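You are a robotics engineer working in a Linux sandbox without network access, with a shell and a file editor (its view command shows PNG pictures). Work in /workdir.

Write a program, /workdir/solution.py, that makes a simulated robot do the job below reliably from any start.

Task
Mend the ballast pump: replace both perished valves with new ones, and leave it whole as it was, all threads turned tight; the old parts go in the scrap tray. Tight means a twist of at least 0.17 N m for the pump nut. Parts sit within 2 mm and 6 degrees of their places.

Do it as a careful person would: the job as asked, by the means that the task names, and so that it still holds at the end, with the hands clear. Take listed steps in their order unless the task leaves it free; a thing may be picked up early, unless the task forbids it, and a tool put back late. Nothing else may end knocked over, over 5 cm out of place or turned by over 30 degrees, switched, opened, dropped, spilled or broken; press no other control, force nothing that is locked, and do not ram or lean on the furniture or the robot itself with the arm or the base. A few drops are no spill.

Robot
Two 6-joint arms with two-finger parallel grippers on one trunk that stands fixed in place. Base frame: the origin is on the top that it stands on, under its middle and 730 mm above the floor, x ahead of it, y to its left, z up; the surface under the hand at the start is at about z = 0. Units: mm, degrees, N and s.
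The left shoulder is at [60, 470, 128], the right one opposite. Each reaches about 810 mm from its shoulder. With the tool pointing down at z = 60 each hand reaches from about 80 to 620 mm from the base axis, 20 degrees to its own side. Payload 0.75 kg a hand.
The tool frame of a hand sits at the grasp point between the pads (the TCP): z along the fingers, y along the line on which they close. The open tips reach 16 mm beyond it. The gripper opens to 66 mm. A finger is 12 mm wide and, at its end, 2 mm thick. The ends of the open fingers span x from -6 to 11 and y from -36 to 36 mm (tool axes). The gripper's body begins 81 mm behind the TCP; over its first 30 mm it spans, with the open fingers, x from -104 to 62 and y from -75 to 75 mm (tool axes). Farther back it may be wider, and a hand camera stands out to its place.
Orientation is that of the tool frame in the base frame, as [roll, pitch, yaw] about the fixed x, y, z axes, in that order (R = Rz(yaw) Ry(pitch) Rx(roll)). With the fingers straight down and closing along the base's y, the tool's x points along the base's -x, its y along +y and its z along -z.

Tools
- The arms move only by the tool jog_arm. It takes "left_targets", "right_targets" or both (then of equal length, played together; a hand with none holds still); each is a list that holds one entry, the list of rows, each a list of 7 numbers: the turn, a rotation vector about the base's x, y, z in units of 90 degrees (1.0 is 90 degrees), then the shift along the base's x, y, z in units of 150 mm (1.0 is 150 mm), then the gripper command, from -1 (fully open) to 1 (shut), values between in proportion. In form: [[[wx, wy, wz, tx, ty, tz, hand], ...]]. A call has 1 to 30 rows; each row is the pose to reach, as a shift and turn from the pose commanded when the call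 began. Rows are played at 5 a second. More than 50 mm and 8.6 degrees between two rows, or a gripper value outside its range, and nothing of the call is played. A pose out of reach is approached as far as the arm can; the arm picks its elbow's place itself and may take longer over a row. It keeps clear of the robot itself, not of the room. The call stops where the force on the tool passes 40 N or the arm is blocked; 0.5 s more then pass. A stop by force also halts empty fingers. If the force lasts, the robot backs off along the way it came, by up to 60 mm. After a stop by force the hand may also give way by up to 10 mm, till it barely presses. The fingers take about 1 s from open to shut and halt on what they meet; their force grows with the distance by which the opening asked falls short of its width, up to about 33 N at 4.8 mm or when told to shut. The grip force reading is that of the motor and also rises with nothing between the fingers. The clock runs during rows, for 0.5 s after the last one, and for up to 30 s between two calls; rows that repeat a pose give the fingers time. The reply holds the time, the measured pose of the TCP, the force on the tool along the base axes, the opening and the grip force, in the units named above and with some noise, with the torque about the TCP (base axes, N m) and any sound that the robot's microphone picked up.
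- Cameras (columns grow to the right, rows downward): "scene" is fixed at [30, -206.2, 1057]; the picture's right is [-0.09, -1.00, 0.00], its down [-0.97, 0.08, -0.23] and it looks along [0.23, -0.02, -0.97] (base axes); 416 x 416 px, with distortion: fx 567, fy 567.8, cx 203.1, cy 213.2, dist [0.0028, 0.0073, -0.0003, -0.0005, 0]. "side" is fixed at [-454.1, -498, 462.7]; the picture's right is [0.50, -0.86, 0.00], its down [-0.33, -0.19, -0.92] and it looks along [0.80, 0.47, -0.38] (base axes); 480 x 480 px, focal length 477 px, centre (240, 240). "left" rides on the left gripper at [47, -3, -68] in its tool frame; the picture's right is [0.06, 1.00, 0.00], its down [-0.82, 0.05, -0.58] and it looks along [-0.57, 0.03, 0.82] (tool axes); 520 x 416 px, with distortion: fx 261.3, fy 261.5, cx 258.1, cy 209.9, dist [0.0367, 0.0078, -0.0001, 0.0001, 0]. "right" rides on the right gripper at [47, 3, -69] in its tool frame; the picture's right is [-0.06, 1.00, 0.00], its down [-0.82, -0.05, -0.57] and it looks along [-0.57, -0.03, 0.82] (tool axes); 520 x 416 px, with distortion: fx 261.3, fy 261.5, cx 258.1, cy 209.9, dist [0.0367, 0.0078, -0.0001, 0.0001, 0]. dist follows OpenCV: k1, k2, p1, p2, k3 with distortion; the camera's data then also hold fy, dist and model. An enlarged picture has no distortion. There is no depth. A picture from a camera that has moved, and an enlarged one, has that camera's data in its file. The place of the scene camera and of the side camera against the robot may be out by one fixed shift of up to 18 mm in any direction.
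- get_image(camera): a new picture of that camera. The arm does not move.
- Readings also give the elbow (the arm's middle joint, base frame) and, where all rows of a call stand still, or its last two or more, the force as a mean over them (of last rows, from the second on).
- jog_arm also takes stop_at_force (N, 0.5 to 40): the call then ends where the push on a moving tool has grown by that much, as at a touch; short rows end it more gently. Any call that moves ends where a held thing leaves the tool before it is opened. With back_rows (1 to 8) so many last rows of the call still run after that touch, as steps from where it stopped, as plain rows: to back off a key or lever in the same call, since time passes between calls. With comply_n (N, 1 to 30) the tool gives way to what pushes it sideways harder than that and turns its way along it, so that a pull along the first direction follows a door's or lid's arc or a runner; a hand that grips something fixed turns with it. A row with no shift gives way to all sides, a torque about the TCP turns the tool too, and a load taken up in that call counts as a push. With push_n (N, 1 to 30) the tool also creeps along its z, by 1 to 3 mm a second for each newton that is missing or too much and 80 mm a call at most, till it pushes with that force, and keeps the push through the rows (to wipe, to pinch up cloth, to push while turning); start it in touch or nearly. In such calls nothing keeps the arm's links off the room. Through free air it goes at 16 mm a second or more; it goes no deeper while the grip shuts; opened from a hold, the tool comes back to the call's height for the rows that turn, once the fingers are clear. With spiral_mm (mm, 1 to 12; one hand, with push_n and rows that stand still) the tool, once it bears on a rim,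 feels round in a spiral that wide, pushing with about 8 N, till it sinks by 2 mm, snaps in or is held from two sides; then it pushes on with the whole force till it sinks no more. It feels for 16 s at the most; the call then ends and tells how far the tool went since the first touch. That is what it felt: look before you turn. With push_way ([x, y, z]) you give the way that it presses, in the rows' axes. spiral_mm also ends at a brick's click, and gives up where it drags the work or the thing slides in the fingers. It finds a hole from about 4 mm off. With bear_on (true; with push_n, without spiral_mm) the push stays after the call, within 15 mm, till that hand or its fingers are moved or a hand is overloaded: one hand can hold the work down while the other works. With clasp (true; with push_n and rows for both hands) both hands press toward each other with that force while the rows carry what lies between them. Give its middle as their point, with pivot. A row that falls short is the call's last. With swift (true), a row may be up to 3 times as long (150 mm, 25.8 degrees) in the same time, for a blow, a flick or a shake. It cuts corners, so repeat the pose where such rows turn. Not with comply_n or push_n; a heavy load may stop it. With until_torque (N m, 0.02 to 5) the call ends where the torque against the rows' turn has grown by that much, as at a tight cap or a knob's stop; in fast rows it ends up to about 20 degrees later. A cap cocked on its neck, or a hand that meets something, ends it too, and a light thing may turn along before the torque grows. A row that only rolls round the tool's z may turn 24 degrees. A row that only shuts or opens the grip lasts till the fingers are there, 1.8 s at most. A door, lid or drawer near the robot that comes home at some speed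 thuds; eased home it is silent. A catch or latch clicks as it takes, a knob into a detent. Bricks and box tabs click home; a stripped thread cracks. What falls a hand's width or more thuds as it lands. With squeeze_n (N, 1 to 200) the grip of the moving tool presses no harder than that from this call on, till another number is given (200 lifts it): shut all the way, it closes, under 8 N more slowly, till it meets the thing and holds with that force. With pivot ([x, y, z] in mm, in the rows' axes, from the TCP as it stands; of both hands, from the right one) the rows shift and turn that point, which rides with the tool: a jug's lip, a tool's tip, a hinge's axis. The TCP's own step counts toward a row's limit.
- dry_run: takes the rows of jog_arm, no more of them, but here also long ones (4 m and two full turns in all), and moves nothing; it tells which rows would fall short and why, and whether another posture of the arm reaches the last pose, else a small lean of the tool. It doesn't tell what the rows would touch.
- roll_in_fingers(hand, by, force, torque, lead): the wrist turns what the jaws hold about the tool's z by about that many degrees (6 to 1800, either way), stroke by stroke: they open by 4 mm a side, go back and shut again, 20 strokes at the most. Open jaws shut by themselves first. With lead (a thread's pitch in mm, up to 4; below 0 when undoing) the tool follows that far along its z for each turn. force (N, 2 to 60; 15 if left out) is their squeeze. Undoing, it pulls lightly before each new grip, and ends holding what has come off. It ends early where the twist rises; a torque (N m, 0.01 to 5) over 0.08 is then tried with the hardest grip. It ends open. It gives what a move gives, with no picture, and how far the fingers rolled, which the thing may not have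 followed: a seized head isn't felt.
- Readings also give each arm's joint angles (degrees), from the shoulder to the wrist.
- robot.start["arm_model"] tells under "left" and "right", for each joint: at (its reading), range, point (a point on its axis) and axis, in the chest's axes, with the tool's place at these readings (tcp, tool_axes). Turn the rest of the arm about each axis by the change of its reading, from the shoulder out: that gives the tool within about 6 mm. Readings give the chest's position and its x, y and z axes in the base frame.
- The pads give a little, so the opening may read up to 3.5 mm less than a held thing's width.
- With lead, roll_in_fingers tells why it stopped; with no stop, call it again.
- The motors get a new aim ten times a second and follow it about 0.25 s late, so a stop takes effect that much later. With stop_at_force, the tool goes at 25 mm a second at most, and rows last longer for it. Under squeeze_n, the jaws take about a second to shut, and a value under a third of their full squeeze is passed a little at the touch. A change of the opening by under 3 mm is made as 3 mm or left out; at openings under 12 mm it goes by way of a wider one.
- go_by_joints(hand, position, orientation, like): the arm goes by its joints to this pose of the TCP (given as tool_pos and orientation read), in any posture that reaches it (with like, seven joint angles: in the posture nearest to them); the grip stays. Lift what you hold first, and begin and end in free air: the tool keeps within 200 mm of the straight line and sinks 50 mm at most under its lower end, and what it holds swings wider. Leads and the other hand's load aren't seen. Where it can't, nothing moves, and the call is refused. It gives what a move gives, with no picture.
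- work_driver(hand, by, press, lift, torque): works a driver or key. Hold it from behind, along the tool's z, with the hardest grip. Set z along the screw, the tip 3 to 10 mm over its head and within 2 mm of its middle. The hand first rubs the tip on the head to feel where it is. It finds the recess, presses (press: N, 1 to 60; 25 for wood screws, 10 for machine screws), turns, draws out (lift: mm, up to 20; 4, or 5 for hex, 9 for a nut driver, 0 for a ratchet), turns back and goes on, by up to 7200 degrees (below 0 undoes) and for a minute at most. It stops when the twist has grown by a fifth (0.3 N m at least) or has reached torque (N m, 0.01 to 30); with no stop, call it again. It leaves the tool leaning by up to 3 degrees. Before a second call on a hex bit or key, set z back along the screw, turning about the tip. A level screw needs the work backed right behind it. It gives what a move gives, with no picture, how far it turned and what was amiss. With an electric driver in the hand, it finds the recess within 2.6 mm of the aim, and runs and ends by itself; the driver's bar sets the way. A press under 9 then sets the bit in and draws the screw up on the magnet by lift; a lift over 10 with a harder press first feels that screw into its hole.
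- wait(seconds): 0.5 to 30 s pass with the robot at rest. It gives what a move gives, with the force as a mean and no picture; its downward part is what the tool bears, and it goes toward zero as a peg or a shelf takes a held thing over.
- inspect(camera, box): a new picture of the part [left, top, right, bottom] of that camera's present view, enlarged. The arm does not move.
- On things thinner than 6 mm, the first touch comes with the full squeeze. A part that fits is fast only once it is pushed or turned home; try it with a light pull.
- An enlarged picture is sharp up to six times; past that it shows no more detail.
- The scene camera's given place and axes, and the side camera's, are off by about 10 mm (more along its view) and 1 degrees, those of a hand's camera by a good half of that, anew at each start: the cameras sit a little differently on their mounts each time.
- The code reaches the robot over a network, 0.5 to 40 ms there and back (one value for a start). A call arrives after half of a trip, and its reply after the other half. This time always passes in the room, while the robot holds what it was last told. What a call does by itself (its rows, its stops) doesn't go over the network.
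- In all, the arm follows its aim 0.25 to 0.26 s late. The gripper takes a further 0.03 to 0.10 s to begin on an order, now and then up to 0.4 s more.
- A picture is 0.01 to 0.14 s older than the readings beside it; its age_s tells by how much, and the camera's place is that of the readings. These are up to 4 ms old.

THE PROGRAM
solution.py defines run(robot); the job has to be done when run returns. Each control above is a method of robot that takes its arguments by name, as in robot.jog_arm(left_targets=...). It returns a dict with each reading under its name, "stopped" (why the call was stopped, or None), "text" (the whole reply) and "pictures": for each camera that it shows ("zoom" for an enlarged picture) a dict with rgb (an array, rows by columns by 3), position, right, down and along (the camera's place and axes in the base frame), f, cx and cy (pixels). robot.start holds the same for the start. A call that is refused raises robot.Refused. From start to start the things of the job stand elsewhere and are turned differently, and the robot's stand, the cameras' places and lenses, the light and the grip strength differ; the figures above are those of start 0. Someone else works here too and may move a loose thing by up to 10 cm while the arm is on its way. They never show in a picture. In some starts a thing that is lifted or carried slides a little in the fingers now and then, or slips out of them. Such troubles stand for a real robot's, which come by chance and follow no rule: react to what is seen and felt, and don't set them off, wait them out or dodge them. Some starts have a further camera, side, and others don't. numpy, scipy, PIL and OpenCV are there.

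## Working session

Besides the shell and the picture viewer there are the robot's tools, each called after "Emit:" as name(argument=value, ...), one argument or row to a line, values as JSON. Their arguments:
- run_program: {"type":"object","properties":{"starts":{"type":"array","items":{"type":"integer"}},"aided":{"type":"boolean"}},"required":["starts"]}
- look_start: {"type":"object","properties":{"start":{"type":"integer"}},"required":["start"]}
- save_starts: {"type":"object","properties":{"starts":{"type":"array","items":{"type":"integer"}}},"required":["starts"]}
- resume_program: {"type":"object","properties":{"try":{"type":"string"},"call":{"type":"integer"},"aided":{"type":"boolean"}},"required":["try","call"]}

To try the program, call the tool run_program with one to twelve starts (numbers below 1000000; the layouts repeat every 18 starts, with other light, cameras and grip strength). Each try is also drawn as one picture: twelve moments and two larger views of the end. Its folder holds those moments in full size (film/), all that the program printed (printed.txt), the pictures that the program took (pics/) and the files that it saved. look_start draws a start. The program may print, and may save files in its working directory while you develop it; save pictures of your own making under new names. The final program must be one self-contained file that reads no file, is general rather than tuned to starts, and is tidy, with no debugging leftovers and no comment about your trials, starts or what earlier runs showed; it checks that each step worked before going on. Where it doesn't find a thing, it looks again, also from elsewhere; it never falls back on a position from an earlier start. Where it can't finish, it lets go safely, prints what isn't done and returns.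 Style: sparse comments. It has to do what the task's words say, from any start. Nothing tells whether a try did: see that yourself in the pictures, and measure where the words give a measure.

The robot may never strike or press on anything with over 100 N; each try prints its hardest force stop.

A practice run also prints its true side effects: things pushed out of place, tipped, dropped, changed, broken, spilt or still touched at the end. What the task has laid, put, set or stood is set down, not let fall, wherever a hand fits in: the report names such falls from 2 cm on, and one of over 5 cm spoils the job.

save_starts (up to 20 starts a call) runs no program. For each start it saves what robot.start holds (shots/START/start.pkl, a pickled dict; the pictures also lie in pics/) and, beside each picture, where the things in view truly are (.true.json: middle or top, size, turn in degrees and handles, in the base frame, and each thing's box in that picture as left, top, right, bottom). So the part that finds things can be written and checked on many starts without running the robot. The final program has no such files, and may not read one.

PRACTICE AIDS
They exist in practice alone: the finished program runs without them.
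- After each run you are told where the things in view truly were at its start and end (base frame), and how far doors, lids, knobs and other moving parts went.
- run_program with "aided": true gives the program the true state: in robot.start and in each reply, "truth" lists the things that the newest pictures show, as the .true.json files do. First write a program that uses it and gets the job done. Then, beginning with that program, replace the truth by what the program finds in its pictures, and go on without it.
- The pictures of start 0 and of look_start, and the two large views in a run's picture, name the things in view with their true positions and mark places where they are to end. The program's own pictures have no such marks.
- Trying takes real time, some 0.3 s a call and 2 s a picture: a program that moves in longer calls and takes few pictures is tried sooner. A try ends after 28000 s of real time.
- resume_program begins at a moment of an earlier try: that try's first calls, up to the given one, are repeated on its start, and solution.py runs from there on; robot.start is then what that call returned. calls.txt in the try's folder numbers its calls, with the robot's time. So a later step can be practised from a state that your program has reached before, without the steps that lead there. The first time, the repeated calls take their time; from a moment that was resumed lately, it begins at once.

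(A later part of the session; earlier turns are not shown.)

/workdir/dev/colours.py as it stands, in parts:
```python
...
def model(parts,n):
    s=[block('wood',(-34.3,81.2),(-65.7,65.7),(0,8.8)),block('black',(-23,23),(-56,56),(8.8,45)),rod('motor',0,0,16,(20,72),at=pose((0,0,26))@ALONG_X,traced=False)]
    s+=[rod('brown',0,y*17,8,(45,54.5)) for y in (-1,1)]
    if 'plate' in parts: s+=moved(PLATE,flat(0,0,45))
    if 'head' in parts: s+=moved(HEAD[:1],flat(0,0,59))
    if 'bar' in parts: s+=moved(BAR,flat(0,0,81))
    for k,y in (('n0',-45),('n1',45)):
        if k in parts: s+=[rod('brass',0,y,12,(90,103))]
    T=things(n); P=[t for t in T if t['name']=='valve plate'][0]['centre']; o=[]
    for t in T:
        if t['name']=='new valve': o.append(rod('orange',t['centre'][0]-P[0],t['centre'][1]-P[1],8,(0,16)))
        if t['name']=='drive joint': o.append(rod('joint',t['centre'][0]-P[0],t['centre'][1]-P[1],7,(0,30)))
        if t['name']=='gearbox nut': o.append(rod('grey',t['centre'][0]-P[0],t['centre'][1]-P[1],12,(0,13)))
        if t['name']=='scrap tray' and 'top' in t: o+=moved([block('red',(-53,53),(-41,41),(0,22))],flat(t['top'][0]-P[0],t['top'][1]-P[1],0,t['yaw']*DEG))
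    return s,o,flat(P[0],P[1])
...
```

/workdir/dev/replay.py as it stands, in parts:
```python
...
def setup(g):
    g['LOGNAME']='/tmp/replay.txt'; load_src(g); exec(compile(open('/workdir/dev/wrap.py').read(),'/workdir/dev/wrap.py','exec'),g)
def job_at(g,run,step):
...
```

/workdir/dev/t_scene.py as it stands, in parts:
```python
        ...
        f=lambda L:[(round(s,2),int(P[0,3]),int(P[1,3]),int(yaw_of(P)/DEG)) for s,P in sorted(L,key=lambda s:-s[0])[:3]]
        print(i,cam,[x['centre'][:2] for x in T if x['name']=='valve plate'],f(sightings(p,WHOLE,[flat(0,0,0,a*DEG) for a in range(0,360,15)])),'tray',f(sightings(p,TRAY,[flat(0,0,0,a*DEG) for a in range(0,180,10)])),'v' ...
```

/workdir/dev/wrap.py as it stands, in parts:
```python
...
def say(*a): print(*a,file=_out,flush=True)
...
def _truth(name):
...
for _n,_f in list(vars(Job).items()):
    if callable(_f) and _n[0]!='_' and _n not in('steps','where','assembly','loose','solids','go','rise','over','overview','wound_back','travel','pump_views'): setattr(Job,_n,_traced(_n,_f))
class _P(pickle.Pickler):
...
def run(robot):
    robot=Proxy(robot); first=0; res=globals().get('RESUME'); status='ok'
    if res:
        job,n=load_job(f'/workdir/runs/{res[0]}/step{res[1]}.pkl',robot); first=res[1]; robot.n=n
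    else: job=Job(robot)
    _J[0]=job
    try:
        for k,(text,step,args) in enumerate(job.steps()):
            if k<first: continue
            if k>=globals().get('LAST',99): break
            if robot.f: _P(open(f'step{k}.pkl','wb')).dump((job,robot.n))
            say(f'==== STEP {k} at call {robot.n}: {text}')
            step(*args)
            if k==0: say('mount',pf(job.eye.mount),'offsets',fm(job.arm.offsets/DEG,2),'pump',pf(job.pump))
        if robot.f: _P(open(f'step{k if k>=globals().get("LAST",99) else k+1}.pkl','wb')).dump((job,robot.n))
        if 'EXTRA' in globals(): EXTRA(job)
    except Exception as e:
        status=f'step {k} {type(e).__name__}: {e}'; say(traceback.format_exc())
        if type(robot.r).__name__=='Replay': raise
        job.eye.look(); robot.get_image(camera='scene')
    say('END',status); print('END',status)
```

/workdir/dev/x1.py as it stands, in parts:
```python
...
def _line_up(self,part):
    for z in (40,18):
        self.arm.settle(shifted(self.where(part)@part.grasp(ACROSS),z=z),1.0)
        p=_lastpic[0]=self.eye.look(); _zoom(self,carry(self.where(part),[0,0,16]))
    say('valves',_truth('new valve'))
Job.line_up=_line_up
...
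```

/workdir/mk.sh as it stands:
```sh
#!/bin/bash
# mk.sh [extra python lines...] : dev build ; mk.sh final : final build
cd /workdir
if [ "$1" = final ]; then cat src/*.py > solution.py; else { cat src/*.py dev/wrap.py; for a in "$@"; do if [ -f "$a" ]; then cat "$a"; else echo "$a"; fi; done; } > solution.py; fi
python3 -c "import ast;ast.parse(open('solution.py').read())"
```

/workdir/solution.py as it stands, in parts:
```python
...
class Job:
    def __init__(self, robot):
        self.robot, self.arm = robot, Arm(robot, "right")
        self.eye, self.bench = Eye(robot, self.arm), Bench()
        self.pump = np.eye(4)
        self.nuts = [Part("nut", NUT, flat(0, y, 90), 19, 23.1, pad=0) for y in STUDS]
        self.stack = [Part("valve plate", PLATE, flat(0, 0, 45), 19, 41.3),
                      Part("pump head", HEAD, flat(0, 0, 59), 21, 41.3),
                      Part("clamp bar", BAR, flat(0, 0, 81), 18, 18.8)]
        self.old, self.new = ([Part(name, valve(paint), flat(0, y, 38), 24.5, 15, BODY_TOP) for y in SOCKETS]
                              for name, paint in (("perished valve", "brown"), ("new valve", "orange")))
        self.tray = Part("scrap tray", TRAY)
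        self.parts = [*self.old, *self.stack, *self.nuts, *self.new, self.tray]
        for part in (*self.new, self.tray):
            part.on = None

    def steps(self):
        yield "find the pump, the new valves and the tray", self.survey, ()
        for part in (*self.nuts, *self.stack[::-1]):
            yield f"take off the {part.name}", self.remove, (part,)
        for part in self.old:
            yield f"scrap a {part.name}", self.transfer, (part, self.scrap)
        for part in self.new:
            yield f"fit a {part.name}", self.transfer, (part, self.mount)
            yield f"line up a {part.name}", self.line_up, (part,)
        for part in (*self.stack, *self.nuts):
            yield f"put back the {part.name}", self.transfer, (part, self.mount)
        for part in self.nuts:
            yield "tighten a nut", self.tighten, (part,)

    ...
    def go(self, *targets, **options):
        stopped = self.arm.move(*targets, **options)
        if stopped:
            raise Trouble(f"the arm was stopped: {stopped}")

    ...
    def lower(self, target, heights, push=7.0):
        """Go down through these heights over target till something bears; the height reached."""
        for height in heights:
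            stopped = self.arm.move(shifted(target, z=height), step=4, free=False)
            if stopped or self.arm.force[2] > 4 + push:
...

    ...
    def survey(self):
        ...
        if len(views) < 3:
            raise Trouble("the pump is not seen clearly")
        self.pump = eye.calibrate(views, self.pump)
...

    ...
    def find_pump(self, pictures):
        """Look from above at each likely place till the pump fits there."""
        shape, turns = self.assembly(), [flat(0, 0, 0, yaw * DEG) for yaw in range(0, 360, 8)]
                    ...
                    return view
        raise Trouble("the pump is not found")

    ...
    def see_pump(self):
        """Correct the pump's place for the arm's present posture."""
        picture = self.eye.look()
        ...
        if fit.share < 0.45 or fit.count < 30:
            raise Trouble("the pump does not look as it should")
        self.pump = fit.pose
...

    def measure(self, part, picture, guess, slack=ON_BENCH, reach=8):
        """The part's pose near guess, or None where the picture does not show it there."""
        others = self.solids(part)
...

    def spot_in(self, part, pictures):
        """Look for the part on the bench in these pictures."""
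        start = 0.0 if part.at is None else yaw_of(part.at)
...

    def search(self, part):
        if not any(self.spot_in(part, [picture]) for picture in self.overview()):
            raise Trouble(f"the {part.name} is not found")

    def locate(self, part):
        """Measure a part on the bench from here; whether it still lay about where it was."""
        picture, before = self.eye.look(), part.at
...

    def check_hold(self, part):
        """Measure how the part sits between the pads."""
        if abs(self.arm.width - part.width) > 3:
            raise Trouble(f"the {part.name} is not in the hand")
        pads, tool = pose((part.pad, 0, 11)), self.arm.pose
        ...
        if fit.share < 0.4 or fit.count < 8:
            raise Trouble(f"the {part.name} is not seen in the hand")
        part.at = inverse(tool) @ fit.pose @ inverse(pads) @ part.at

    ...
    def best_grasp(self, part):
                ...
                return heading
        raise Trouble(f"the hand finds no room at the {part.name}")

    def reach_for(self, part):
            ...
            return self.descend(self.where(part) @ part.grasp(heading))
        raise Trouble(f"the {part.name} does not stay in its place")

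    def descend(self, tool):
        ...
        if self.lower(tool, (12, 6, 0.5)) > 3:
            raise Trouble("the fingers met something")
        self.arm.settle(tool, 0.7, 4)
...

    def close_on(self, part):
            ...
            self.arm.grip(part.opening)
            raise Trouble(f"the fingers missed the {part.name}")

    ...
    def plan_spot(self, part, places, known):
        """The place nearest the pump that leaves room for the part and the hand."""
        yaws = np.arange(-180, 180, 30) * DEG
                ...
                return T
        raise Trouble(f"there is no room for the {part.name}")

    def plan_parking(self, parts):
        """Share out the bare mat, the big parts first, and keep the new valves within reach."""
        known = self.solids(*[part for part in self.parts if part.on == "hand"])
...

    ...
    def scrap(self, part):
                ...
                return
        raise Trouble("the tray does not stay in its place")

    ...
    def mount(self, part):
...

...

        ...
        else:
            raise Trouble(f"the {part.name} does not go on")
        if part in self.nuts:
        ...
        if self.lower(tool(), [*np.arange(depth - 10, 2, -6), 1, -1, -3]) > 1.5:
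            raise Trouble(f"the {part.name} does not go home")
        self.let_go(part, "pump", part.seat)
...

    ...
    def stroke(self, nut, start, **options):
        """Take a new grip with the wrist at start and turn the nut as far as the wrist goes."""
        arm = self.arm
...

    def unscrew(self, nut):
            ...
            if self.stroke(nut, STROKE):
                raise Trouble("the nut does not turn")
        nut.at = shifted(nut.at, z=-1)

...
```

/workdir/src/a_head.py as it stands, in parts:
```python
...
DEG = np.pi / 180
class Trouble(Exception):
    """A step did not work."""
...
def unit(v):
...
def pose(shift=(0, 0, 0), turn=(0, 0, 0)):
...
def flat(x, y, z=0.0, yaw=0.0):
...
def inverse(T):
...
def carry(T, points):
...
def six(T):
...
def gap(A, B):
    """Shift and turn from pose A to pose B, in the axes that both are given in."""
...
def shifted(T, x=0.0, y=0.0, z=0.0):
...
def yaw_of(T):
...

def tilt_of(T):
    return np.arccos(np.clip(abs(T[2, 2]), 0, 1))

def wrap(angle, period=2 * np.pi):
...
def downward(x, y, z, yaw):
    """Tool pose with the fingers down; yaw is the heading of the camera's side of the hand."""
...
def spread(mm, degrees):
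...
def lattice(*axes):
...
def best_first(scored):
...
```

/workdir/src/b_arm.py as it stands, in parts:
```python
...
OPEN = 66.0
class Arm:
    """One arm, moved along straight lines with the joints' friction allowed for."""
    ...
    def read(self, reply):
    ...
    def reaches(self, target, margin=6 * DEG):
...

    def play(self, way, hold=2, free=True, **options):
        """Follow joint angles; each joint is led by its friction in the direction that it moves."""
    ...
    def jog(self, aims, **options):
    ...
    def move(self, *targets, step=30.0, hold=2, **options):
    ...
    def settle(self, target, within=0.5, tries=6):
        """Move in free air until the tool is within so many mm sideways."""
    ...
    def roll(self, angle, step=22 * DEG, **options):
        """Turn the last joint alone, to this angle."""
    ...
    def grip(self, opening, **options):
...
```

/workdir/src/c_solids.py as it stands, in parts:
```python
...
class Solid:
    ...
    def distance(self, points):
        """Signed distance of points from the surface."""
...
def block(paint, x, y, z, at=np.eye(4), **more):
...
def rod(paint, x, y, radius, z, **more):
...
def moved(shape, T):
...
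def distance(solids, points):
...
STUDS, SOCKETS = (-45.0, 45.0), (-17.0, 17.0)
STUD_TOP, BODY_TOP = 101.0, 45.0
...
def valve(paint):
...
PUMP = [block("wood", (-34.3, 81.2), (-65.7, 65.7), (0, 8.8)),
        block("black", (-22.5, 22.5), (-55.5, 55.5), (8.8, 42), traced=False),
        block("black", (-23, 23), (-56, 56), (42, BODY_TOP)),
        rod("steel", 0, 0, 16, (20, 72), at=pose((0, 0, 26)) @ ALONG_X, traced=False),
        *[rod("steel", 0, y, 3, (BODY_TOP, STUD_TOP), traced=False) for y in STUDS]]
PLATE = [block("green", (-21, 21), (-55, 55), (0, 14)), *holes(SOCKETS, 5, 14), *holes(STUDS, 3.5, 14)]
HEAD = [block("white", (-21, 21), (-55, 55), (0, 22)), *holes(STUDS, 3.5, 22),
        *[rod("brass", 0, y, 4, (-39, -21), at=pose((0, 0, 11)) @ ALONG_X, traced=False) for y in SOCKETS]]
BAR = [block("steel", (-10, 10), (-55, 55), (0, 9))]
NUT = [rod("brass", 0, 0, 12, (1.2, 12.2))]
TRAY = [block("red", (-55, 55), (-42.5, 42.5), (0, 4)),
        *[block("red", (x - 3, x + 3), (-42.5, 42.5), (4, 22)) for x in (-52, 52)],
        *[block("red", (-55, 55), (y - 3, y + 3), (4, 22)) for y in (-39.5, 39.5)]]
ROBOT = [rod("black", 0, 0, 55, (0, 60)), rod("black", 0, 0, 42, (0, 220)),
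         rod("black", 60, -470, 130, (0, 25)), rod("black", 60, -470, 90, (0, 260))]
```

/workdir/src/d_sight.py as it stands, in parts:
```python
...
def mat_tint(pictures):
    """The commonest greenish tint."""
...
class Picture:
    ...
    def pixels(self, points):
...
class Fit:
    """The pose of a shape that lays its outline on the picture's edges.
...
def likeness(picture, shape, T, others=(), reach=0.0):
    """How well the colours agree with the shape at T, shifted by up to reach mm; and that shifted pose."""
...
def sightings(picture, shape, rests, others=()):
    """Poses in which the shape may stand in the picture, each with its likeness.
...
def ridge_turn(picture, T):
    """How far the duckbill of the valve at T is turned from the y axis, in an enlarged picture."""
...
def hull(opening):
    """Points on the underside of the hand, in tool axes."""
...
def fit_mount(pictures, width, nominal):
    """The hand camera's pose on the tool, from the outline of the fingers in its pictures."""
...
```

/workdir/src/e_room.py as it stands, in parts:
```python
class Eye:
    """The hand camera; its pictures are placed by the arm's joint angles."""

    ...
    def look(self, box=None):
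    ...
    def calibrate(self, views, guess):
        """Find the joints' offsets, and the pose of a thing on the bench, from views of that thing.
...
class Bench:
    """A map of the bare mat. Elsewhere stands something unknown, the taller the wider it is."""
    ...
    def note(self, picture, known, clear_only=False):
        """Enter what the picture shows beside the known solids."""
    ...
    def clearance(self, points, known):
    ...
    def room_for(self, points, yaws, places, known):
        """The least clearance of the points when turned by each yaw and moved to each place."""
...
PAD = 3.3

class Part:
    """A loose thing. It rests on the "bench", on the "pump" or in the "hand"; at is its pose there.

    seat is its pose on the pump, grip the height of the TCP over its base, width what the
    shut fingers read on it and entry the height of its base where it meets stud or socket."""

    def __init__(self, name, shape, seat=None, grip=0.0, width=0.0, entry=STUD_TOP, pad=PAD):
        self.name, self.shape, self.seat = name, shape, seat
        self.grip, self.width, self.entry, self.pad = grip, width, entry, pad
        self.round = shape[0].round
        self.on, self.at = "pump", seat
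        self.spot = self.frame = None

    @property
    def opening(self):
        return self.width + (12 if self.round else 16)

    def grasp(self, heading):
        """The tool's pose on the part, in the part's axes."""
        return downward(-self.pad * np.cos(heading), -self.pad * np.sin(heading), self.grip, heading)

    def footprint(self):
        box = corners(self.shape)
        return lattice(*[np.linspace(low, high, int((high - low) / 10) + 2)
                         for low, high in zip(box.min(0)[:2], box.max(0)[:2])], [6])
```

```bash
cd /workdir && cp -r src old/src_ctx3 && python3 - <<'EOF'
import re
p='src/b_arm.py'; s=open(p).read()
s=s.replace('''    def play(self, way, hold=2, free=True, **options):''','''    def attainable(self, target):
        """target, drawn toward the shoulder as far as it takes to reach it."""
        inward = unit(self.points[0, :2] - target[:2, 3])
        for pull in range(0, 200, 10):
            near = shifted(target, *(inward * pull))
            if self.reaches(near):
                return near
        raise Trouble("a pose is out of reach")

    def play(self, way, hold=2, free=True, **options):''')
open(p,'w').write(s)

p='src/e_room.py'; s=open(p).read()
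a=s.index('class Part:'); b=s.index('    def footprint')
s=s[:a]+'''class Part:
    """A loose thing. It is on the "bench", the "pump", the "tray" or in the "hand"; at is its pose there.

    seat is its pose on the pump, grip the height of the pads over its base, width what the
    shut fingers read on it and entry the height of its base where it meets stud or socket."""

    def __init__(self, name, shape, seat=None, grip=0.0, width=0.0, entry=STUD_TOP, pad=PAD):
        self.name, self.shape, self.seat = name, shape, seat
        self.grip, self.width, self.entry = grip, width, entry
        self.pads = pose((pad, 0, 11))
        self.round = shape[0].round
        self.on, self.at = "pump", seat
        self.spot = self.frame = None

    @property
    def opening(self):
        return self.width + (12 if self.round else 16)

    @property
    def depth(self):
        return self.entry - self.seat[2, 3]

    def grasp(self, heading, lean=0.0):
        """The tool's pose on the part, in the part's axes."""
        middle = downward(0, 0, self.grip + 5 * abs(np.sin(lean)), heading)
        return middle @ pose(turn=(0, lean, 0)) @ inverse(self.pads)

'''+s[b:]
open(p,'w').write(s)
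EOF
cat > src/f_job.py <<'EOF'


# ---------------------------------------------------------------- the job

TRAVEL = 155.0
ACROSS = -90 * DEG
ASKEW = -120 * DEG
STROKE = 160 * DEG
LEAD = 0.89
ATTEMPTS = 6
ON_BENCH = spread((8, 8, 0.7), (0.3, 0.3, 10))
ON_PUMP = spread((3, 3, 1.5), (0.25, 0.25, 1))
ON_STUDS = spread((1.5, 1.5, 4), (3, 3, 1.5))
SLID = spread((4, 0.3, 4), (0.3, 6, 0.3))
GRIPPED = spread((0.7, 0.2, 0.7), (0.2, 0.4, 0.2))


class Job:
    def __init__(self, robot):
        self.robot, self.arm = robot, Arm(robot, "right")
        self.eye, self.bench = Eye(robot, self.arm), Bench()
        self.pump = np.eye(4)
        self.nuts = [Part("nut", NUT, flat(0, y, 90), 8, 23.1, pad=0) for y in STUDS]
        self.stack = [Part("valve plate", PLATE, flat(0, 0, 45), 8, 41.3),
                      Part("pump head", HEAD, flat(0, 0, 59), 10, 41.3),
                      Part("clamp bar", BAR, flat(0, 0, 81), 7, 18.8)]
        self.old, self.new = ([Part(name, valve(paint), flat(0, y, 38), 13.5, 15, BODY_TOP) for y in SOCKETS]
                              for name, paint in (("perished valve", "brown"), ("new valve", "orange")))
        self.tray = Part("scrap tray", TRAY)
        self.parts = [*self.old, *self.stack, *self.nuts, *self.new, self.tray]
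        for part in (*self.new, self.tray):
            part.on = None

    def steps(self):
        yield "find the pump, the new valves and the tray", self.survey, ()
        for part in (*self.nuts, *self.stack[::-1]):
            yield f"take off the {part.name}", self.remove, (part,)
        for part in self.old:
            yield f"scrap a {part.name}", self.scrap, (part,)
        for part in self.new:
            yield f"fit a {part.name}", self.fit_valve, (part,)
        for part in self.stack:
            yield f"put back the {part.name}", self.put_back, (part,)
        for part in self.nuts:
            yield "screw on a nut", self.screw_on, (part,)
        for part in self.nuts:
            yield "tighten a nut", self.tighten, (part,)

    def persist(self, step, parts):
        """Do a step; after a mishap, find out how things stand and take it up from there."""
        for attempt in range(ATTEMPTS):
            try:
                if attempt:
                    self.recover(parts, regrip=attempt % 2 == 0)
                return step(*parts)
            except (Trouble, self.robot.Refused) as trouble:
                print("Mishap:", trouble)
        raise Trouble("it went wrong too often")

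    # What is where

    def where(self, part):
        frames = {"bench": np.eye(4), "pump": self.pump, "tray": self.tray.at, "hand": self.arm.pose}
        return frames[part.on] @ part.at

    def assembly(self):
        return PUMP + [solid for part in self.parts if part.on == "pump" for solid in moved(part.shape, part.at)]

    def placed(self, parts):
        return [solid for part in parts if part.on for solid in moved(part.shape, self.where(part))]

    def solids(self, *but):
        return ROBOT + moved(PUMP, self.pump) + self.placed(part for part in self.parts if part not in but)

    # Moving about

    def go(self, *targets, **options):
        stopped = self.arm.move(*targets, **options)
        if stopped:
            raise Trouble(f"the arm was stopped: {stopped}")

    def rise(self, height=TRAVEL):
        here = self.arm.pose
        if here[2, 3] < height - 8:
            self.go(self.arm.attainable(shifted(here, z=height - here[2, 3])), step=12, hold=1)

    def travel(self, target):
        self.rise()
        self.go(self.arm.attainable(shifted(target, z=max(TRAVEL - target[2, 3], 0))))
        if target[2, 3] < TRAVEL:
            self.go(self.arm.attainable(target), step=15)

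    def lower(self, target, heights, push=7.0):
        """Go down through these heights over target till something bears; the height reached."""
        for height in heights:
            stopped = self.arm.move(shifted(target, z=height), step=4, free=False)
            if stopped or self.arm.force[2] > 4 + push:
                break
        return self.arm.pose[2, 3] - target[2, 3]

    # Looking

    def survey(self):
        arm, eye = self.arm, self.eye
        left = Arm(self.robot, "left")
        if left.pose[1, 3] < 330:
            left.move(downward(300, 450, 300, np.pi))
        scene = Picture(self.robot.get_image(camera="scene")["pictures"]["scene"])
        scene.mat = mat_tint([scene])
        pictures = list(self.overview())
        eye.mat = mat_tint(pictures)
        eye.mount = fit_mount(pictures, arm.width, eye.mount)
        views = [self.find_pump([scene, *map(eye.register, pictures)])]
        for x, y, z, heading in ((0, 0, 215, 150), (0, 0, 215, 200), (0, 20, 190, 270), (0, 0, 190, 315)):
            self.pump = eye.calibrate(views, self.pump)
            target = self.pump @ downward(x, y, z, heading * DEG)
            if arm.reaches(target):
                self.go(target)
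                pictures.append(eye.look())
                views += self.pump_views(pictures[-1:], spread(10, 3), 12)
        if len(views) < 3:
            raise Trouble("the pump is not seen clearly")
        self.pump = eye.calibrate(views, self.pump)
        views += self.pump_views(map(eye.register, pictures[:-3]), spread(3, 1), 8)
        self.pump = eye.calibrate(views, self.pump)
        pictures = list(map(eye.register, pictures))
        for part in (self.tray, *self.new):
            if not self.spot_in(part, pictures):
                self.search(part)
        for picture in pictures:
            self.bench.note(picture, self.solids(), clear_only=True)

    def overview(self):
        self.rise(250)
        for x, y in ((370, -290), (260, -290), (140, -290), (20, -210), (140, -70), (260, -70), (370, -70)):
            target = downward(x, y, 250, np.pi)
            if self.arm.reaches(target):
                self.go(target)
                yield self.eye.look()

    def find_pump(self, pictures):
        """Look from above at each likely place till the pump fits there."""
        shape, turns = self.assembly(), [flat(0, 0, 0, yaw * DEG) for yaw in range(0, 360, 8)]
        for picture in pictures:
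            for _, rough in best_first(sightings(picture, shape, turns))[:2]:
                x, y = rough[:2, 3]
                if not self.arm.reaches(downward(x - 10, y, 280, np.pi)):
                    continue
                self.go(downward(x - 10, y, 280, np.pi))
                close = self.eye.look()
                guesses = best_first(likeness(close, shape, shifted(turn, x, y), reach=70) for turn in turns)[:10]
                fits = [Fit(close, shape, likeness(close, shape, T, reach=14)[1], spread(20, 5), reach=14)
                        for _, T in guesses]
                self.pump = max(fits, key=lambda fit: fit.share * fit.count).pose
                for view in self.pump_views([close], spread(20, 5), 8, 0.68):
                    return view
        raise Trouble("the pump is not found")

    def pump_views(self, pictures, slack, reach, share=0.6):
        fits = [(picture, Fit(picture, self.assembly(), self.pump, slack, reach=reach)) for picture in pictures]
        return [(picture.q, inverse(picture.camera) @ fit.pose) for picture, fit in fits
                if fit.share > share and fit.count > 80]

    def see_pump(self):
        """Correct the pump's place for the arm's present posture."""
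        picture = self.eye.look()
        loose = self.placed(part for part in self.parts if part.on != "pump")
        fit = Fit(picture, self.assembly(), level(self.pump), ON_PUMP, loose)
        if fit.share < 0.45 or fit.count < 30:
            raise Trouble("the pump does not look as it should")
        self.pump = fit.pose
        return picture

    def measure(self, part, picture, guess, slack=ON_BENCH, reach=8):
        """The part's pose near guess, or None where the picture does not show it there."""
        others = self.solids(part)
        fit = Fit(picture, part.shape, guess, slack, others, reach)
        if fit.share > 0.5 and fit.count >= 10 and likeness(picture, part.shape, fit.pose, others)[0] > 0.1:
            return fit.pose
        return None

    def spot_in(self, part, pictures):
        """Look for the part on the bench in these pictures."""
        rests = [flat(0, 0, 0, yaw * DEG) for yaw in ([0] if part.round else range(-90, 90, 10))]
        if part.shape is HEAD:
            rests += [rest @ flat(0, 0, 0, np.pi) for rest in rests]
        if part.on:
            rests = [flat(0, 0, 0, yaw_of(self.where(part))) @ rest for rest in rests]
        others = self.solids(part)
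        found = [(score, T, picture) for picture in pictures for score, T in sightings(picture, part.shape, rests)
                 if score > 0.1 and distance(others, carry(T, [0, 0, 6])) > 4]
        for _, T, picture in best_first(found)[:5]:
            T = self.measure(part, picture, T)
            if T is not None:
                part.on, part.at = "bench", level(T)
                return True
        return False

    def search(self, part):
        if not any(self.spot_in(part, [picture]) for picture in self.overview()):
            raise Trouble(f"the {part.name} is not found")

    def locate(self, part):
        """Measure a part on the bench from here; whether it still lay about where it was."""
        picture, before = self.eye.look(), part.at
        T = self.measure(part, picture, level(before))
        if T is not None:
            part.at = level(T, T[2, 3])
        elif not self.spot_in(part, [picture]):
            self.rise(250)
            if not self.spot_in(part, [self.eye.look()]):
                self.search(part)
            return False
        self.bench.note(picture, self.solids(), clear_only=True)
        return np.linalg.norm(gap(before, part.at)[:2]) < 15

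    def refresh(self, part):
        if part.on != "pump":
            return self.locate(part)
        self.see_pump()
        return True

    def holds(self, part):
        return self.arm.opening == 0 and abs(self.arm.width - part.width) < 3

    def check_hold(self, part):
        """Measure how the part sits between the pads."""
        if not self.holds(part):
            raise Trouble(f"the {part.name} is not in the hand")
        picture, others, pads = self.eye.look(), self.solids(part), self.arm.pose @ part.pads
        held = inverse(part.pads) @ part.at
        shape = moved(part.shape, held)
        fit = Fit(picture, shape, pads, SLID * (1, 1, 1, 1, 0.25 if part.round else 1, 1), others, 14)
        if fit.share < 0.4 or fit.count < 8:
            raise Trouble(f"the {part.name} is not seen in the hand")
        if (abs(six(inverse(pads) @ fit.pose)) < spread(2, 2)).all():
            fit = Fit(picture, shape, pads, GRIPPED, others, 6)
        part.at = inverse(self.arm.pose) @ fit.pose @ held

    # Taking

    def best_grasp(self, part):
        if part.on == "pump":
            return part.grasp(ACROSS if self.arm.reaches(self.where(part) @ part.grasp(ACROSS)) else -ACROSS)
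        T, others, options = self.where(part), self.solids(part), []
        for heading in np.arange(0, 360, 15) * DEG if part.round else (ACROSS, -ACROSS):
            for lean in np.array([0, 12, -12, 24, -24]) * DEG:
                grasp = part.grasp(heading, lean)
                room = self.bench.clearance(carry(T @ grasp, hull(part.opening + 2)), others).min()
                awkward = abs(wrap(yaw_of(T @ grasp) - ASKEW if part.round else heading - ACROSS))
                if room > 0:
                    options.append((min(room, 12) - 1.5 * awkward - 40 * abs(lean), grasp))
        for _, grasp in best_first(options):
            if self.arm.reaches(shifted(T @ grasp, z=30)):
                return grasp
        raise Trouble(f"the hand finds no room at the {part.name}")

    def reach_for(self, part):
        """Bring the open fingers round the part; the grasp chosen."""
        for _ in range(5):
            grasp = self.best_grasp(part)
            self.arm.opening = part.opening
            self.travel(shifted(self.where(part) @ grasp, z=75))
            if self.refresh(part):
                self.arm.settle(shifted(self.where(part) @ grasp, z=30), 1.0)
                if self.refresh(part):
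                    self.descend(self.where(part) @ grasp)
                    return grasp
        raise Trouble(f"the {part.name} does not stay in its place")

    def descend(self, tool):
        self.arm.settle(shifted(tool, z=18), 1.0)
        if self.lower(tool, (12, 6, 0.5)) > 3:
            raise Trouble("the fingers met something")
        self.arm.settle(tool, 0.7, 4)

    def close_on(self, part):
        self.arm.grip(0)
        if not self.holds(part):
            raise Trouble(f"the fingers missed the {part.name}")

    def take(self, part):
        arm = self.arm
        if part.on == "hand":
            return
        if part in self.nuts and part.on == "pump":
            grasp = self.unscrew(part)
        else:
            grasp = self.reach_for(part)
            self.close_on(part)
        T, clear = self.where(part), 10.0
        if part.on == "pump":
            part.frame, clear = self.pump, clear + part.entry - part.at[2, 3]
        part.on, part.at = "hand", inverse(grasp)
        part.at[::2, 3] = (inverse(arm.pose) @ T)[::2, 3]
        self.lift(T @ inverse(part.at), clear)
        self.check_hold(part)

    def lift(self, tool, clear):
        for height in np.arange(10, clear + 10, 10):
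            self.go(shifted(tool, z=height), step=4, free=False)
            if self.arm.force[2] < -16:
                raise Trouble("a part sticks")

    # Putting down

    def plan_spot(self, part, places, known):
        """The place nearest the pump that leaves room for the part and the hand."""
        yaws = np.arange(-180, 180, 30) * DEG
        grasp = self.turned(part, np.eye(4)) if part.on == "hand" else part.grasp(ACROSS)
        points = np.vstack([part.footprint(), carry(grasp, hull(part.opening + 2))])
        room = self.bench.room_for(points + (0, 0, places[0, 2]), yaws, places * (1, 1, 0), known)
        cost = np.linalg.norm(places - self.pump[:3, 3], axis=1) / 25 + abs(wrap(yaws + 30 * DEG))[:, None]
        score = np.where(room > 3, np.minimum(room, 20) - cost, -np.inf)
        for k in np.argsort(-score, None)[:400]:
            turn, place = np.unravel_index(k, score.shape)
            T = flat(*places[place], yaws[turn])
            if np.isfinite(score[turn, place]) and self.arm.reaches(shifted(T @ grasp, z=45), 15 * DEG):
                return T
        raise Trouble(f"there is no room for the {part.name}")

    def plan_parking(self, parts):
        """Share out the bare mat, the big parts first, and keep the new valves within reach."""
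        known = self.solids(*[part for part in self.parts if part.on == "hand"])
        known += [rod("mat", *part.at[:2, 3], 24, (0, 24)) for part in self.new if part.on == "bench"]
        places = lattice(np.arange(-36, 430, 12), np.arange(-400, 30, 12), [0])
        for part in sorted(parts, key=lambda part: -len(part.footprint())):
            part.spot = self.plan_spot(part, places, known)
            reach = part.opening / 2 + 6
            known += moved([*part.shape, block("mat", (-reach, reach), (-8, 8), (0, 20))], part.spot)

    def choose_spot(self, part):
        """Settle on a place for the part that is seen to be bare."""
        waiting = [other for other in (*self.nuts, *self.stack) if other.on == "pump" and other is not part]
        for _ in range(5):
            if part.spot is None:
                self.plan_parking([part, *waiting])
            self.travel(shifted(part.spot @ part.grasp(ACROSS), z=150))
            self.bench.note(self.eye.look(), self.solids())
            if self.bench.clearance(carry(part.spot, part.footprint()), self.solids(part)).min() > 2:
                return
            part.spot = None
        raise Trouble(f"there is no room for the {part.name}")

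    def turned(self, part, T, heading=ACROSS):
        """The tool's pose with the held part at T, turned about the vertical to suit the hand."""
        grasp = inverse(part.at)
        turn = heading - yaw_of(grasp)
        return T @ flat(0, 0, 0, turn if part.round else turn - wrap(turn, np.pi)) @ grasp

    def set_down(self, part, T):
        self.travel(shifted(self.turned(part, T), z=45))
        self.check_hold(part)
        tool = self.turned(part, T)
        self.arm.settle(shifted(tool, z=28), 1.5)
        if self.lower(tool, (20, 12, 6, 2, 0, -2, -4), push=4) > 4:
            raise Trouble(f"the {part.name} does not come down")
        self.let_go(part, "bench", level(self.where(part), T[2, 3]))

    def let_go(self, part, on, at):
        self.arm.grip(part.opening)
        part.on, part.at = on, at
        self.go(shifted(self.arm.pose, z=30), step=6)

    def park(self, part):
        spot, part.spot = part.spot, None
        self.set_down(part, spot)
        self.locate(part)

    def remove(self, part):
        if part.on != "bench":
            self.choose_spot(part)
            self.take(part)
            self.park(part)

    def scrap(self, part):
        tray = self.tray
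        if part.on == "tray":
            return
        self.take(part)
        for _ in range(4):
            places = carry(level(tray.at, 4), lattice((-20, 20), (-8, 0, 8), [0]))
            T = self.plan_spot(part, places, self.solids(part, tray) + moved(TRAY[1:], tray.at))
            self.travel(shifted(self.turned(part, T), z=140))
            before = tray.at
            if self.locate(tray):
                self.set_down(part, level(tray.at @ inverse(before) @ T, 4))
                part.on, part.at = "tray", inverse(tray.at) @ part.at
                self.measure(part, self.eye.look(), self.where(part))
                return
        raise Trouble("the tray does not stay in its place")

    # The pump

    def mount(self, part, home):
        """Thread the part over its studs or into its socket, down to home mm over its seat."""
        arm, depth = self.arm, part.depth
        self.take(part)
        self.pump = (self.old[self.new.index(part)] if part in self.new else part).frame

        def tool(x=0.0, y=0.0):
            seat = self.pump @ shifted(part.seat, x, y)
            if part.round:
                return self.turned(part, seat, ASKEW if part in self.nuts else ACROSS)
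            return seat @ inverse(part.at)

        self.travel(shifted(tool(), z=depth + 25))
        for x, y in ((0, 0), (0, 0), (1, 0), (-1, 0), (0, 1), (0, -1), (1, 1), (-1, -1), (1, -1), (-1, 1)):
            arm.settle(shifted(tool(x, y), z=depth + 12), 1.0)
            self.check_hold(part)
            arm.settle(shifted(tool(x, y), z=depth + 4), 0.4, 12)
            if self.lower(tool(x, y), (depth, depth - 3, depth - 6)) < depth - 2.5:
                break
        else:
            raise Trouble(f"the {part.name} does not go on")
        if self.lower(tool(), [*np.arange(depth - 10, home + 2, -6), home + 1, home - 1, home - 3]) > home + 3:
            raise Trouble(f"the {part.name} does not go home")
        self.let_go(part, "pump", shifted(part.seat, z=home))
        self.measure(part, self.see_pump(), self.where(part), ON_STUDS)

    def put_back(self, part):
        if part.on != "pump":
            self.mount(part, 0)

    def fit_valve(self, part):
        """Seat the valve and turn it till its bill lies along the pump."""
        arm = self.arm
        self.put_back(part)
        for _ in range(8):
            turn = self.bill_turn(part)
            if abs(turn) < 3 * DEG:
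                return
            turn = np.clip(turn, -40 * DEG, 40 * DEG)
            self.descend(self.where(part) @ downward(0, 0, part.grip + 11, ACROSS + turn / 2))
            self.close_on(part)
            arm.roll(arm.q[5] + turn, 8 * DEG)
            self.let_go(part, "pump", part.seat)
        raise Trouble("a valve does not turn into line")

    def bill_turn(self, part):
        self.arm.opening = part.opening
        view = shifted(self.where(part) @ part.grasp(ACROSS), z=30)
        if np.linalg.norm(gap(self.arm.pose, view)[:3]) > 15:
            self.travel(view)
        self.arm.settle(view, 1.0)
        u, v = self.see_pump().pixels(carry(self.where(part), [0, 0, 16])).astype(int).tolist()
        close = self.eye.look([u - 55, v - 44, u + 55, v + 44])
        T = self.measure(part, close, self.where(part), spread((2, 2, 0.5), (0.5, 0.5, 0.01)), 20)
        if T is None:
            raise Trouble("a new valve is not seen in its socket")
        return ridge_turn(close, T)

    # The nuts

    def nut_grasp(self, nut):
        return nut.grasp(yaw_of(inverse(self.where(nut)) @ self.arm.pose))

    def reach_nut(self, nut, start):
        self.arm.opening = nut.opening
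        view = shifted(self.where(nut) @ nut.grasp(ASKEW), z=28)
        if np.linalg.norm(gap(self.arm.pose, view)[:3]) > 15:
            self.travel(view)
        self.arm.settle(view, 2.0)
        self.see_pump()
        self.arm.roll(start)
        self.descend(self.where(nut) @ self.nut_grasp(nut))

    def stroke(self, nut, start, **options):
        """Take a new grip with the wrist at start and turn the nut as far as the wrist goes."""
        arm = self.arm
        if arm.opening == 0:
            arm.grip(nut.opening)
            arm.roll(start)
        arm.settle(self.where(nut) @ self.nut_grasp(nut), 0.7, 4)
        self.close_on(nut)
        stopped = arm.roll(-start, **options)
        nut.at = shifted(nut.at, z=max(LEAD * np.sign(start), nut.seat[2, 3] - nut.at[2, 3]))
        return stopped

    def unscrew(self, nut):
        self.reach_nut(nut, STROKE)
        while True:
            if self.stroke(nut, STROKE):
                raise Trouble("the nut does not turn")
            if nut.at[2, 3] > 97.5:
                nut.at = shifted(nut.seat, z=7)
                return self.nut_grasp(nut)

    def screw_on(self, nut):
        if nut.on != "pump":
            self.mount(nut, 7)
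        self.reach_nut(nut, -STROKE)
        for _ in range(14):
            if self.stroke(nut, -STROKE, step=13 * DEG, until_torque=0.12):
                return self.let_go(nut, "pump", nut.seat)
        raise Trouble("the nut does not come down")

    def tighten(self, nut):
        pass

    # Mishaps

    def recover(self, parts, regrip):
        """Draw back, and find out where the part in work now is."""
        arm = self.arm
        for part in parts:
            if part.on == "hand" and self.holds(part):
                self.rise()
                if regrip:
                    self.choose_spot(part)
                    self.park(part)
                return
            arm.grip(part.opening)
            self.rise()
            if part.on == "hand":
                self.find_lost(part)

    def find_lost(self, part):
        self.arm.opening = OPEN
        self.rise(200)
        here = self.eye.look()
        if self.spot_in(part, [here]):
            return
        self.travel(shifted(self.pump @ part.seat @ part.grasp(ACROSS), z=75))
        picture = self.eye.look()
        for height in np.arange(0, part.depth + 1, 7):
            T = self.measure(part, picture, self.pump @ shifted(part.seat, z=height), ON_STUDS)
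            if T is not None:
                part.on, part.at = "pump", shifted(part.seat, z=max((inverse(self.pump) @ T - part.seat)[2, 3], 0))
                return
        self.search(part)


def run(robot):
    job = Job(robot)
    for _, step, parts in job.steps():
        job.persist(step, parts)
EOF
python3 - <<'EOF'
p='/workdir/src/a_head.py'; s=open(p).read()
s=s.replace('''def tilt_of(T):''','''def level(T, z=0.0):
    return flat(T[0, 3], T[1, 3], z, yaw_of(T))


def tilt_of(T):''')
open(p,'w').write(s)
p='/workdir/dev/wrap.py'; s=open(p).read()
s=s.replace("            step(*args)\n","            job.persist(step,args)\n")
s=s.replace("'where','assembly','loose',","'where','assembly','loose','placed','holds','turned','nut_grasp','persist','refresh','measure',")
open(p,'w').write(s)
EOF
cat > dev/x2.py <<'EOF'
def _tighten(self,nut):
    arm=self.arm
    self.reach_nut(nut,-60*DEG); self.close_on(nut)
    for k in range(60):
        arm.jog([arm.aim+np.r_[0,0,0,0,0,2*DEG]]*3); say('tight %.1f %.1f %.2f'%(arm.q[5]/DEG,arm.aim[5]/DEG,arm.moment[2]))
        if abs(arm.moment[2])>.45: break
    self.eye.look(); say(_truth('pump nut'))
    self.let_go(nut,'pump',nut.seat)
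Job.tighten=_tighten
EOF
./mk.sh dev/x2.py && echo ok
```

```text
ok
```

Emit:
run_program(
  starts=[0,9,14,4],
  aided=true,
)

```text
start 0: the program ran to its end; ended at 1429 s after 1001 calls; force stops 0; side effects: none; picture: runs/016_start0/film.png
truly, at the start (base frame, mm): new valve middle [366.0, -50.0, 12.0], turned 24.0 degrees; new valve middle [139.0, -50.0, 12.0], turned 115.0 degrees; valve plate middle [270.0, -100.0, 52.0], turned -90.0 degrees; pump head middle [262.0, -100.0, 70.0], turned -90.0 degrees; clamp bar middle [270.0, -100.0, 86.0], turned -90.0 degrees; pump nut middle [270.0, -55.0, 96.0], turned -90.0 degrees; pump nut middle [270.0, -145.0, 96.0], turned -90.0 degrees; scrap tray top [76.0, -256.0, 4.0], turned 120.0 degrees; large gear middle [290.0, 446.0, 38.0], turned -90.0 degrees; large gear middle [290.0, 524.0, 38.0], turned -90.0 degrees; gear holder middle [290.0, 485.0, 10.0], turned -90.0 degrees; beacon mast middle [322.0, -607.0, 31.0], turned -90.0 degrees; snorkel mast middle [322.0, -645.0, 34.0], turned -90.0 degrees; bronze bush middle [185.0, 350.0, 8.0], turned -90.0 degrees; periscope middle [322.0, -683.0, 45.0], turned -90.0 degrees; bearing bar middle [410.0, 290.0, 17.0], turned -90.0 degrees
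truly, at the end (base frame, mm): new valve middle [270.0, -83.0, 50.0], turned 90.0 degrees; valve plate middle [270.0, -100.0, 52.0], turned -90.0 degrees; pump head middle [261.0, -100.0, 70.0], turned -90.0 degrees; clamp bar middle [270.0, -100.0, 85.0], turned -90.0 degrees; pump nut middle [270.0, -55.0, 96.0], turned 88.0 degrees; pump nut middle [270.0, -145.0, 96.0], turned 31.0 degrees; perished valve middle [85.0, -272.0, 16.0], turned -60.0 degrees; perished valve middle [67.0, -239.0, 16.0], turned -61.0 degrees; scrap tray top [76.0, -256.0, 4.0], turned 120.0 degrees; gearbox nut middle [257.0, 95.0, 7.0], turned -90.0 degrees; drive joint middle [325.0, 95.0, 15.0], turned -90.0 degrees; gearbox nut middle [195.0, 95.0, 7.0], turned -90.0 degrees; drive joint middle [380.0, 95.0, 15.0], turned -90.0 degrees; bronze bush middle [185.0, 185.0, 8.0], turned -90.0 degrees; large gear middle [290.0, 446.0, 38.0], turned -90.0 degrees; large gear middle [290.0, 524.0, 38.0], turned -90.0 degrees
Mishap: the valve plate does not come down
Mishap: the fingers met something
Mishap: the fingers met something
Mishap: the fingers met something
END ok

start 9: the program ran to its end; ended at 1502 s after 1043 calls; force stops 0; side effects: none; picture: runs/016_start9/film.png
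truly, at the start (base frame, mm): new valve middle [192.0, -11.0, 12.0], turned -16.0 degrees; new valve middle [209.0, -135.0, 12.0], turned 152.0 degrees; valve plate middle [270.0, -150.0, 52.0], turned -90.0 degrees; pump head middle [262.0, -150.0, 70.0], turned -90.0 degrees; clamp bar middle [270.0, -150.0, 86.0], turned -90.0 degrees; pump nut middle [270.0, -105.0, 96.0], turned -90.0 degrees; pump nut middle [270.0, -195.0, 96.0], turned -90.0 degrees; scrap tray top [117.0, -156.0, 4.0], turned 99.0 degrees; large gear middle [290.0, 474.0, 38.0], turned -90.0 degrees; large gear middle [290.0, 396.0, 38.0], turned -90.0 degrees; leaflet middle [476.0, -247.0, 133.0], turned -101.0 degrees; gear holder middle [290.0, 435.0, 10.0], turned -90.0 degrees; bar rest middle [410.0, 260.0, 7.0], turned -90.0 degrees; bearing bar middle [410.0, 240.0, 17.0], turned -90.0 degrees; bronze bush middle [185.0, 245.0, 8.0], turned -90.0 degrees; beacon mast middle [322.0, -657.0, 31.0], turned -90.0 degrees
truly, at the end (base frame, mm): new valve middle [270.0, -167.0, 50.0], turned -91.0 degrees; new valve middle [270.0, -133.0, 50.0], turned -90.0 degrees; valve plate middle [270.0, -149.0, 52.0], turned -90.0 degrees; pump head middle [261.0, -149.0, 70.0], turned -90.0 degrees; clamp bar middle [270.0, -150.0, 85.0], turned -90.0 degrees; pump nut middle [270.0, -105.0, 96.0], turned 57.0 degrees; pump nut middle [270.0, -195.0, 96.0], turned 51.0 degrees; perished valve middle [112.0, -136.0, 16.0], turned -61.0 degrees; perished valve middle [118.0, -177.0, 16.0], turned -92.0 degrees; scrap tray top [117.0, -156.0, 4.0], turned 99.0 degrees; gearbox nut middle [257.0, 45.0, 7.0], turned -90.0 degrees; drive joint middle [325.0, 45.0, 15.0], turned -90.0 degrees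; scrap tray middle [117.0, -156.0, 11.0], turned -81.0 degrees; gearbox nut middle [195.0, 45.0, 7.0], turned -90.0 degrees; drive joint middle [380.0, 45.0, 15.0], turned -90.0 degrees; leaflet middle [476.0, -247.0, 133.0], turned -101.0 degrees
END ok

start 14: the program ran to its end; ended at 1422 s after 987 calls; force stops 0; side effects: none; picture: runs/016_start14/film.png
truly, at the start (base frame, mm): new valve middle [150.0, -49.0, 12.0], turned -178.0 degrees; new valve middle [322.0, -277.0, 12.0], turned -178.0 degrees; valve plate middle [220.0, -100.0, 52.0], turned -90.0 degrees; pump head middle [212.0, -100.0, 70.0], turned -90.0 degrees; clamp bar middle [220.0, -100.0, 86.0], turned -90.0 degrees; pump nut middle [220.0, -55.0, 96.0], turned -90.0 degrees; pump nut middle [220.0, -145.0, 96.0], turned -90.0 degrees; scrap tray top [240.0, -296.0, 4.0], turned 79.0 degrees; large gear middle [240.0, 446.0, 38.0], turned -90.0 degrees; large gear middle [240.0, 524.0, 38.0], turned -90.0 degrees; gear holder middle [240.0, 485.0, 10.0], turned -90.0 degrees; leaflet middle [467.0, -282.0, 133.0], turned -87.0 degrees; scrap tray middle [240.0, -296.0, 11.0], turned -101.0 degrees; bearing bar middle [360.0, 290.0, 17.0], turned -90.0 degrees; beacon mast middle [272.0, -607.0, 31.0], turned -90.0 degrees; bar rest middle [360.0, 310.0, 7.0], turned -90.0 degrees
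truly, at the end (base frame, mm): new valve middle [220.0, -117.0, 50.0], turned 89.0 degrees; new valve middle [220.0, -83.0, 50.0], turned -91.0 degrees; valve plate middle [220.0, -99.0, 52.0], turned -90.0 degrees; pump head middle [211.0, -101.0, 70.0], turned -90.0 degrees; clamp bar middle [220.0, -100.0, 85.0], turned -90.0 degrees; pump nut middle [220.0, -55.0, 96.0], turned 50.0 degrees; pump nut middle [220.0, -145.0, 96.0], turned 47.0 degrees; perished valve middle [237.0, -315.0, 16.0], turned -98.0 degrees; perished valve middle [245.0, -278.0, 16.0], turned -88.0 degrees; scrap tray top [240.0, -296.0, 4.0], turned 79.0 degrees; gearbox nut middle [207.0, 95.0, 7.0], turned -90.0 degrees; drive joint middle [275.0, 95.0, 15.0], turned -90.0 degrees; gearbox nut middle [145.0, 95.0, 7.0], turned -90.0 degrees; drive joint middle [330.0, 95.0, 15.0], turned -90.0 degrees; scrap tray middle [240.0, -296.0, 11.0], turned -101.0 degrees; bronze bush middle [135.0, 185.0, 8.0], turned -90.0 degrees
Mishap: the fingers met something
Mishap: the perished valve is not seen in the hand
END ok

start 4: the program ran to its end; ended at 1316 s after 902 calls; force stops 0; side effects: none; picture: runs/016_start4/film.png
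truly, at the start (base frame, mm): new valve middle [200.0, 1.0, 12.0], turned -15.0 degrees; new valve middle [138.0, -116.0, 12.0], turned 81.0 degrees; valve plate middle [220.0, -100.0, 52.0], turned -90.0 degrees; pump head middle [211.0, -100.0, 70.0], turned -90.0 degrees; clamp bar middle [220.0, -100.0, 86.0], turned -90.0 degrees; pump nut middle [220.0, -55.0, 96.0], turned -90.0 degrees; pump nut middle [220.0, -145.0, 96.0], turned -90.0 degrees; scrap tray top [241.0, -308.0, 4.0], turned 76.0 degrees; large gear middle [240.0, 446.0, 38.0], turned -90.0 degrees; large gear middle [240.0, 524.0, 38.0], turned -90.0 degrees; gear holder middle [240.0, 485.0, 10.0], turned -90.0 degrees; scrap tray middle [241.0, -308.0, 11.0], turned -104.0 degrees; leaflet middle [509.0, -175.0, 133.0], turned -99.0 degrees; bearing bar middle [360.0, 290.0, 17.0], turned -90.0 degrees; bar rest middle [360.0, 310.0, 7.0], turned -90.0 degrees; leaflet middle [539.0, 320.0, 133.0], turned -90.0 degrees
truly, at the end (base frame, mm): new valve middle [220.0, -83.0, 50.0], turned -90.0 degrees; new valve middle [220.0, -117.0, 50.0], turned 90.0 degrees; valve plate middle [220.0, -100.0, 52.0], turned -90.0 degrees; pump head middle [211.0, -100.0, 70.0], turned -90.0 degrees; clamp bar middle [219.0, -100.0, 85.0], turned -90.0 degrees; pump nut middle [220.0, -55.0, 96.0], turned 38.0 degrees; pump nut middle [220.0, -145.0, 96.0], turned 25.0 degrees; perished valve middle [236.0, -326.0, 16.0], turned -91.0 degrees; scrap tray top [241.0, -308.0, 4.0], turned 76.0 degrees; gearbox nut middle [207.0, 95.0, 7.0], turned -90.0 degrees; drive joint middle [275.0, 95.0, 15.0], turned -90.0 degrees; gearbox nut middle [145.0, 95.0, 7.0], turned -90.0 degrees; drive joint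 middle [330.0, 95.0, 15.0], turned -90.0 degrees; bronze bush middle [135.0, 185.0, 8.0], turned -90.0 degrees; scrap tray middle [241.0, -308.0, 11.0], turned -104.0 degrees; large gear middle [240.0, 446.0, 38.0], turned -90.0 degrees
END ok
```

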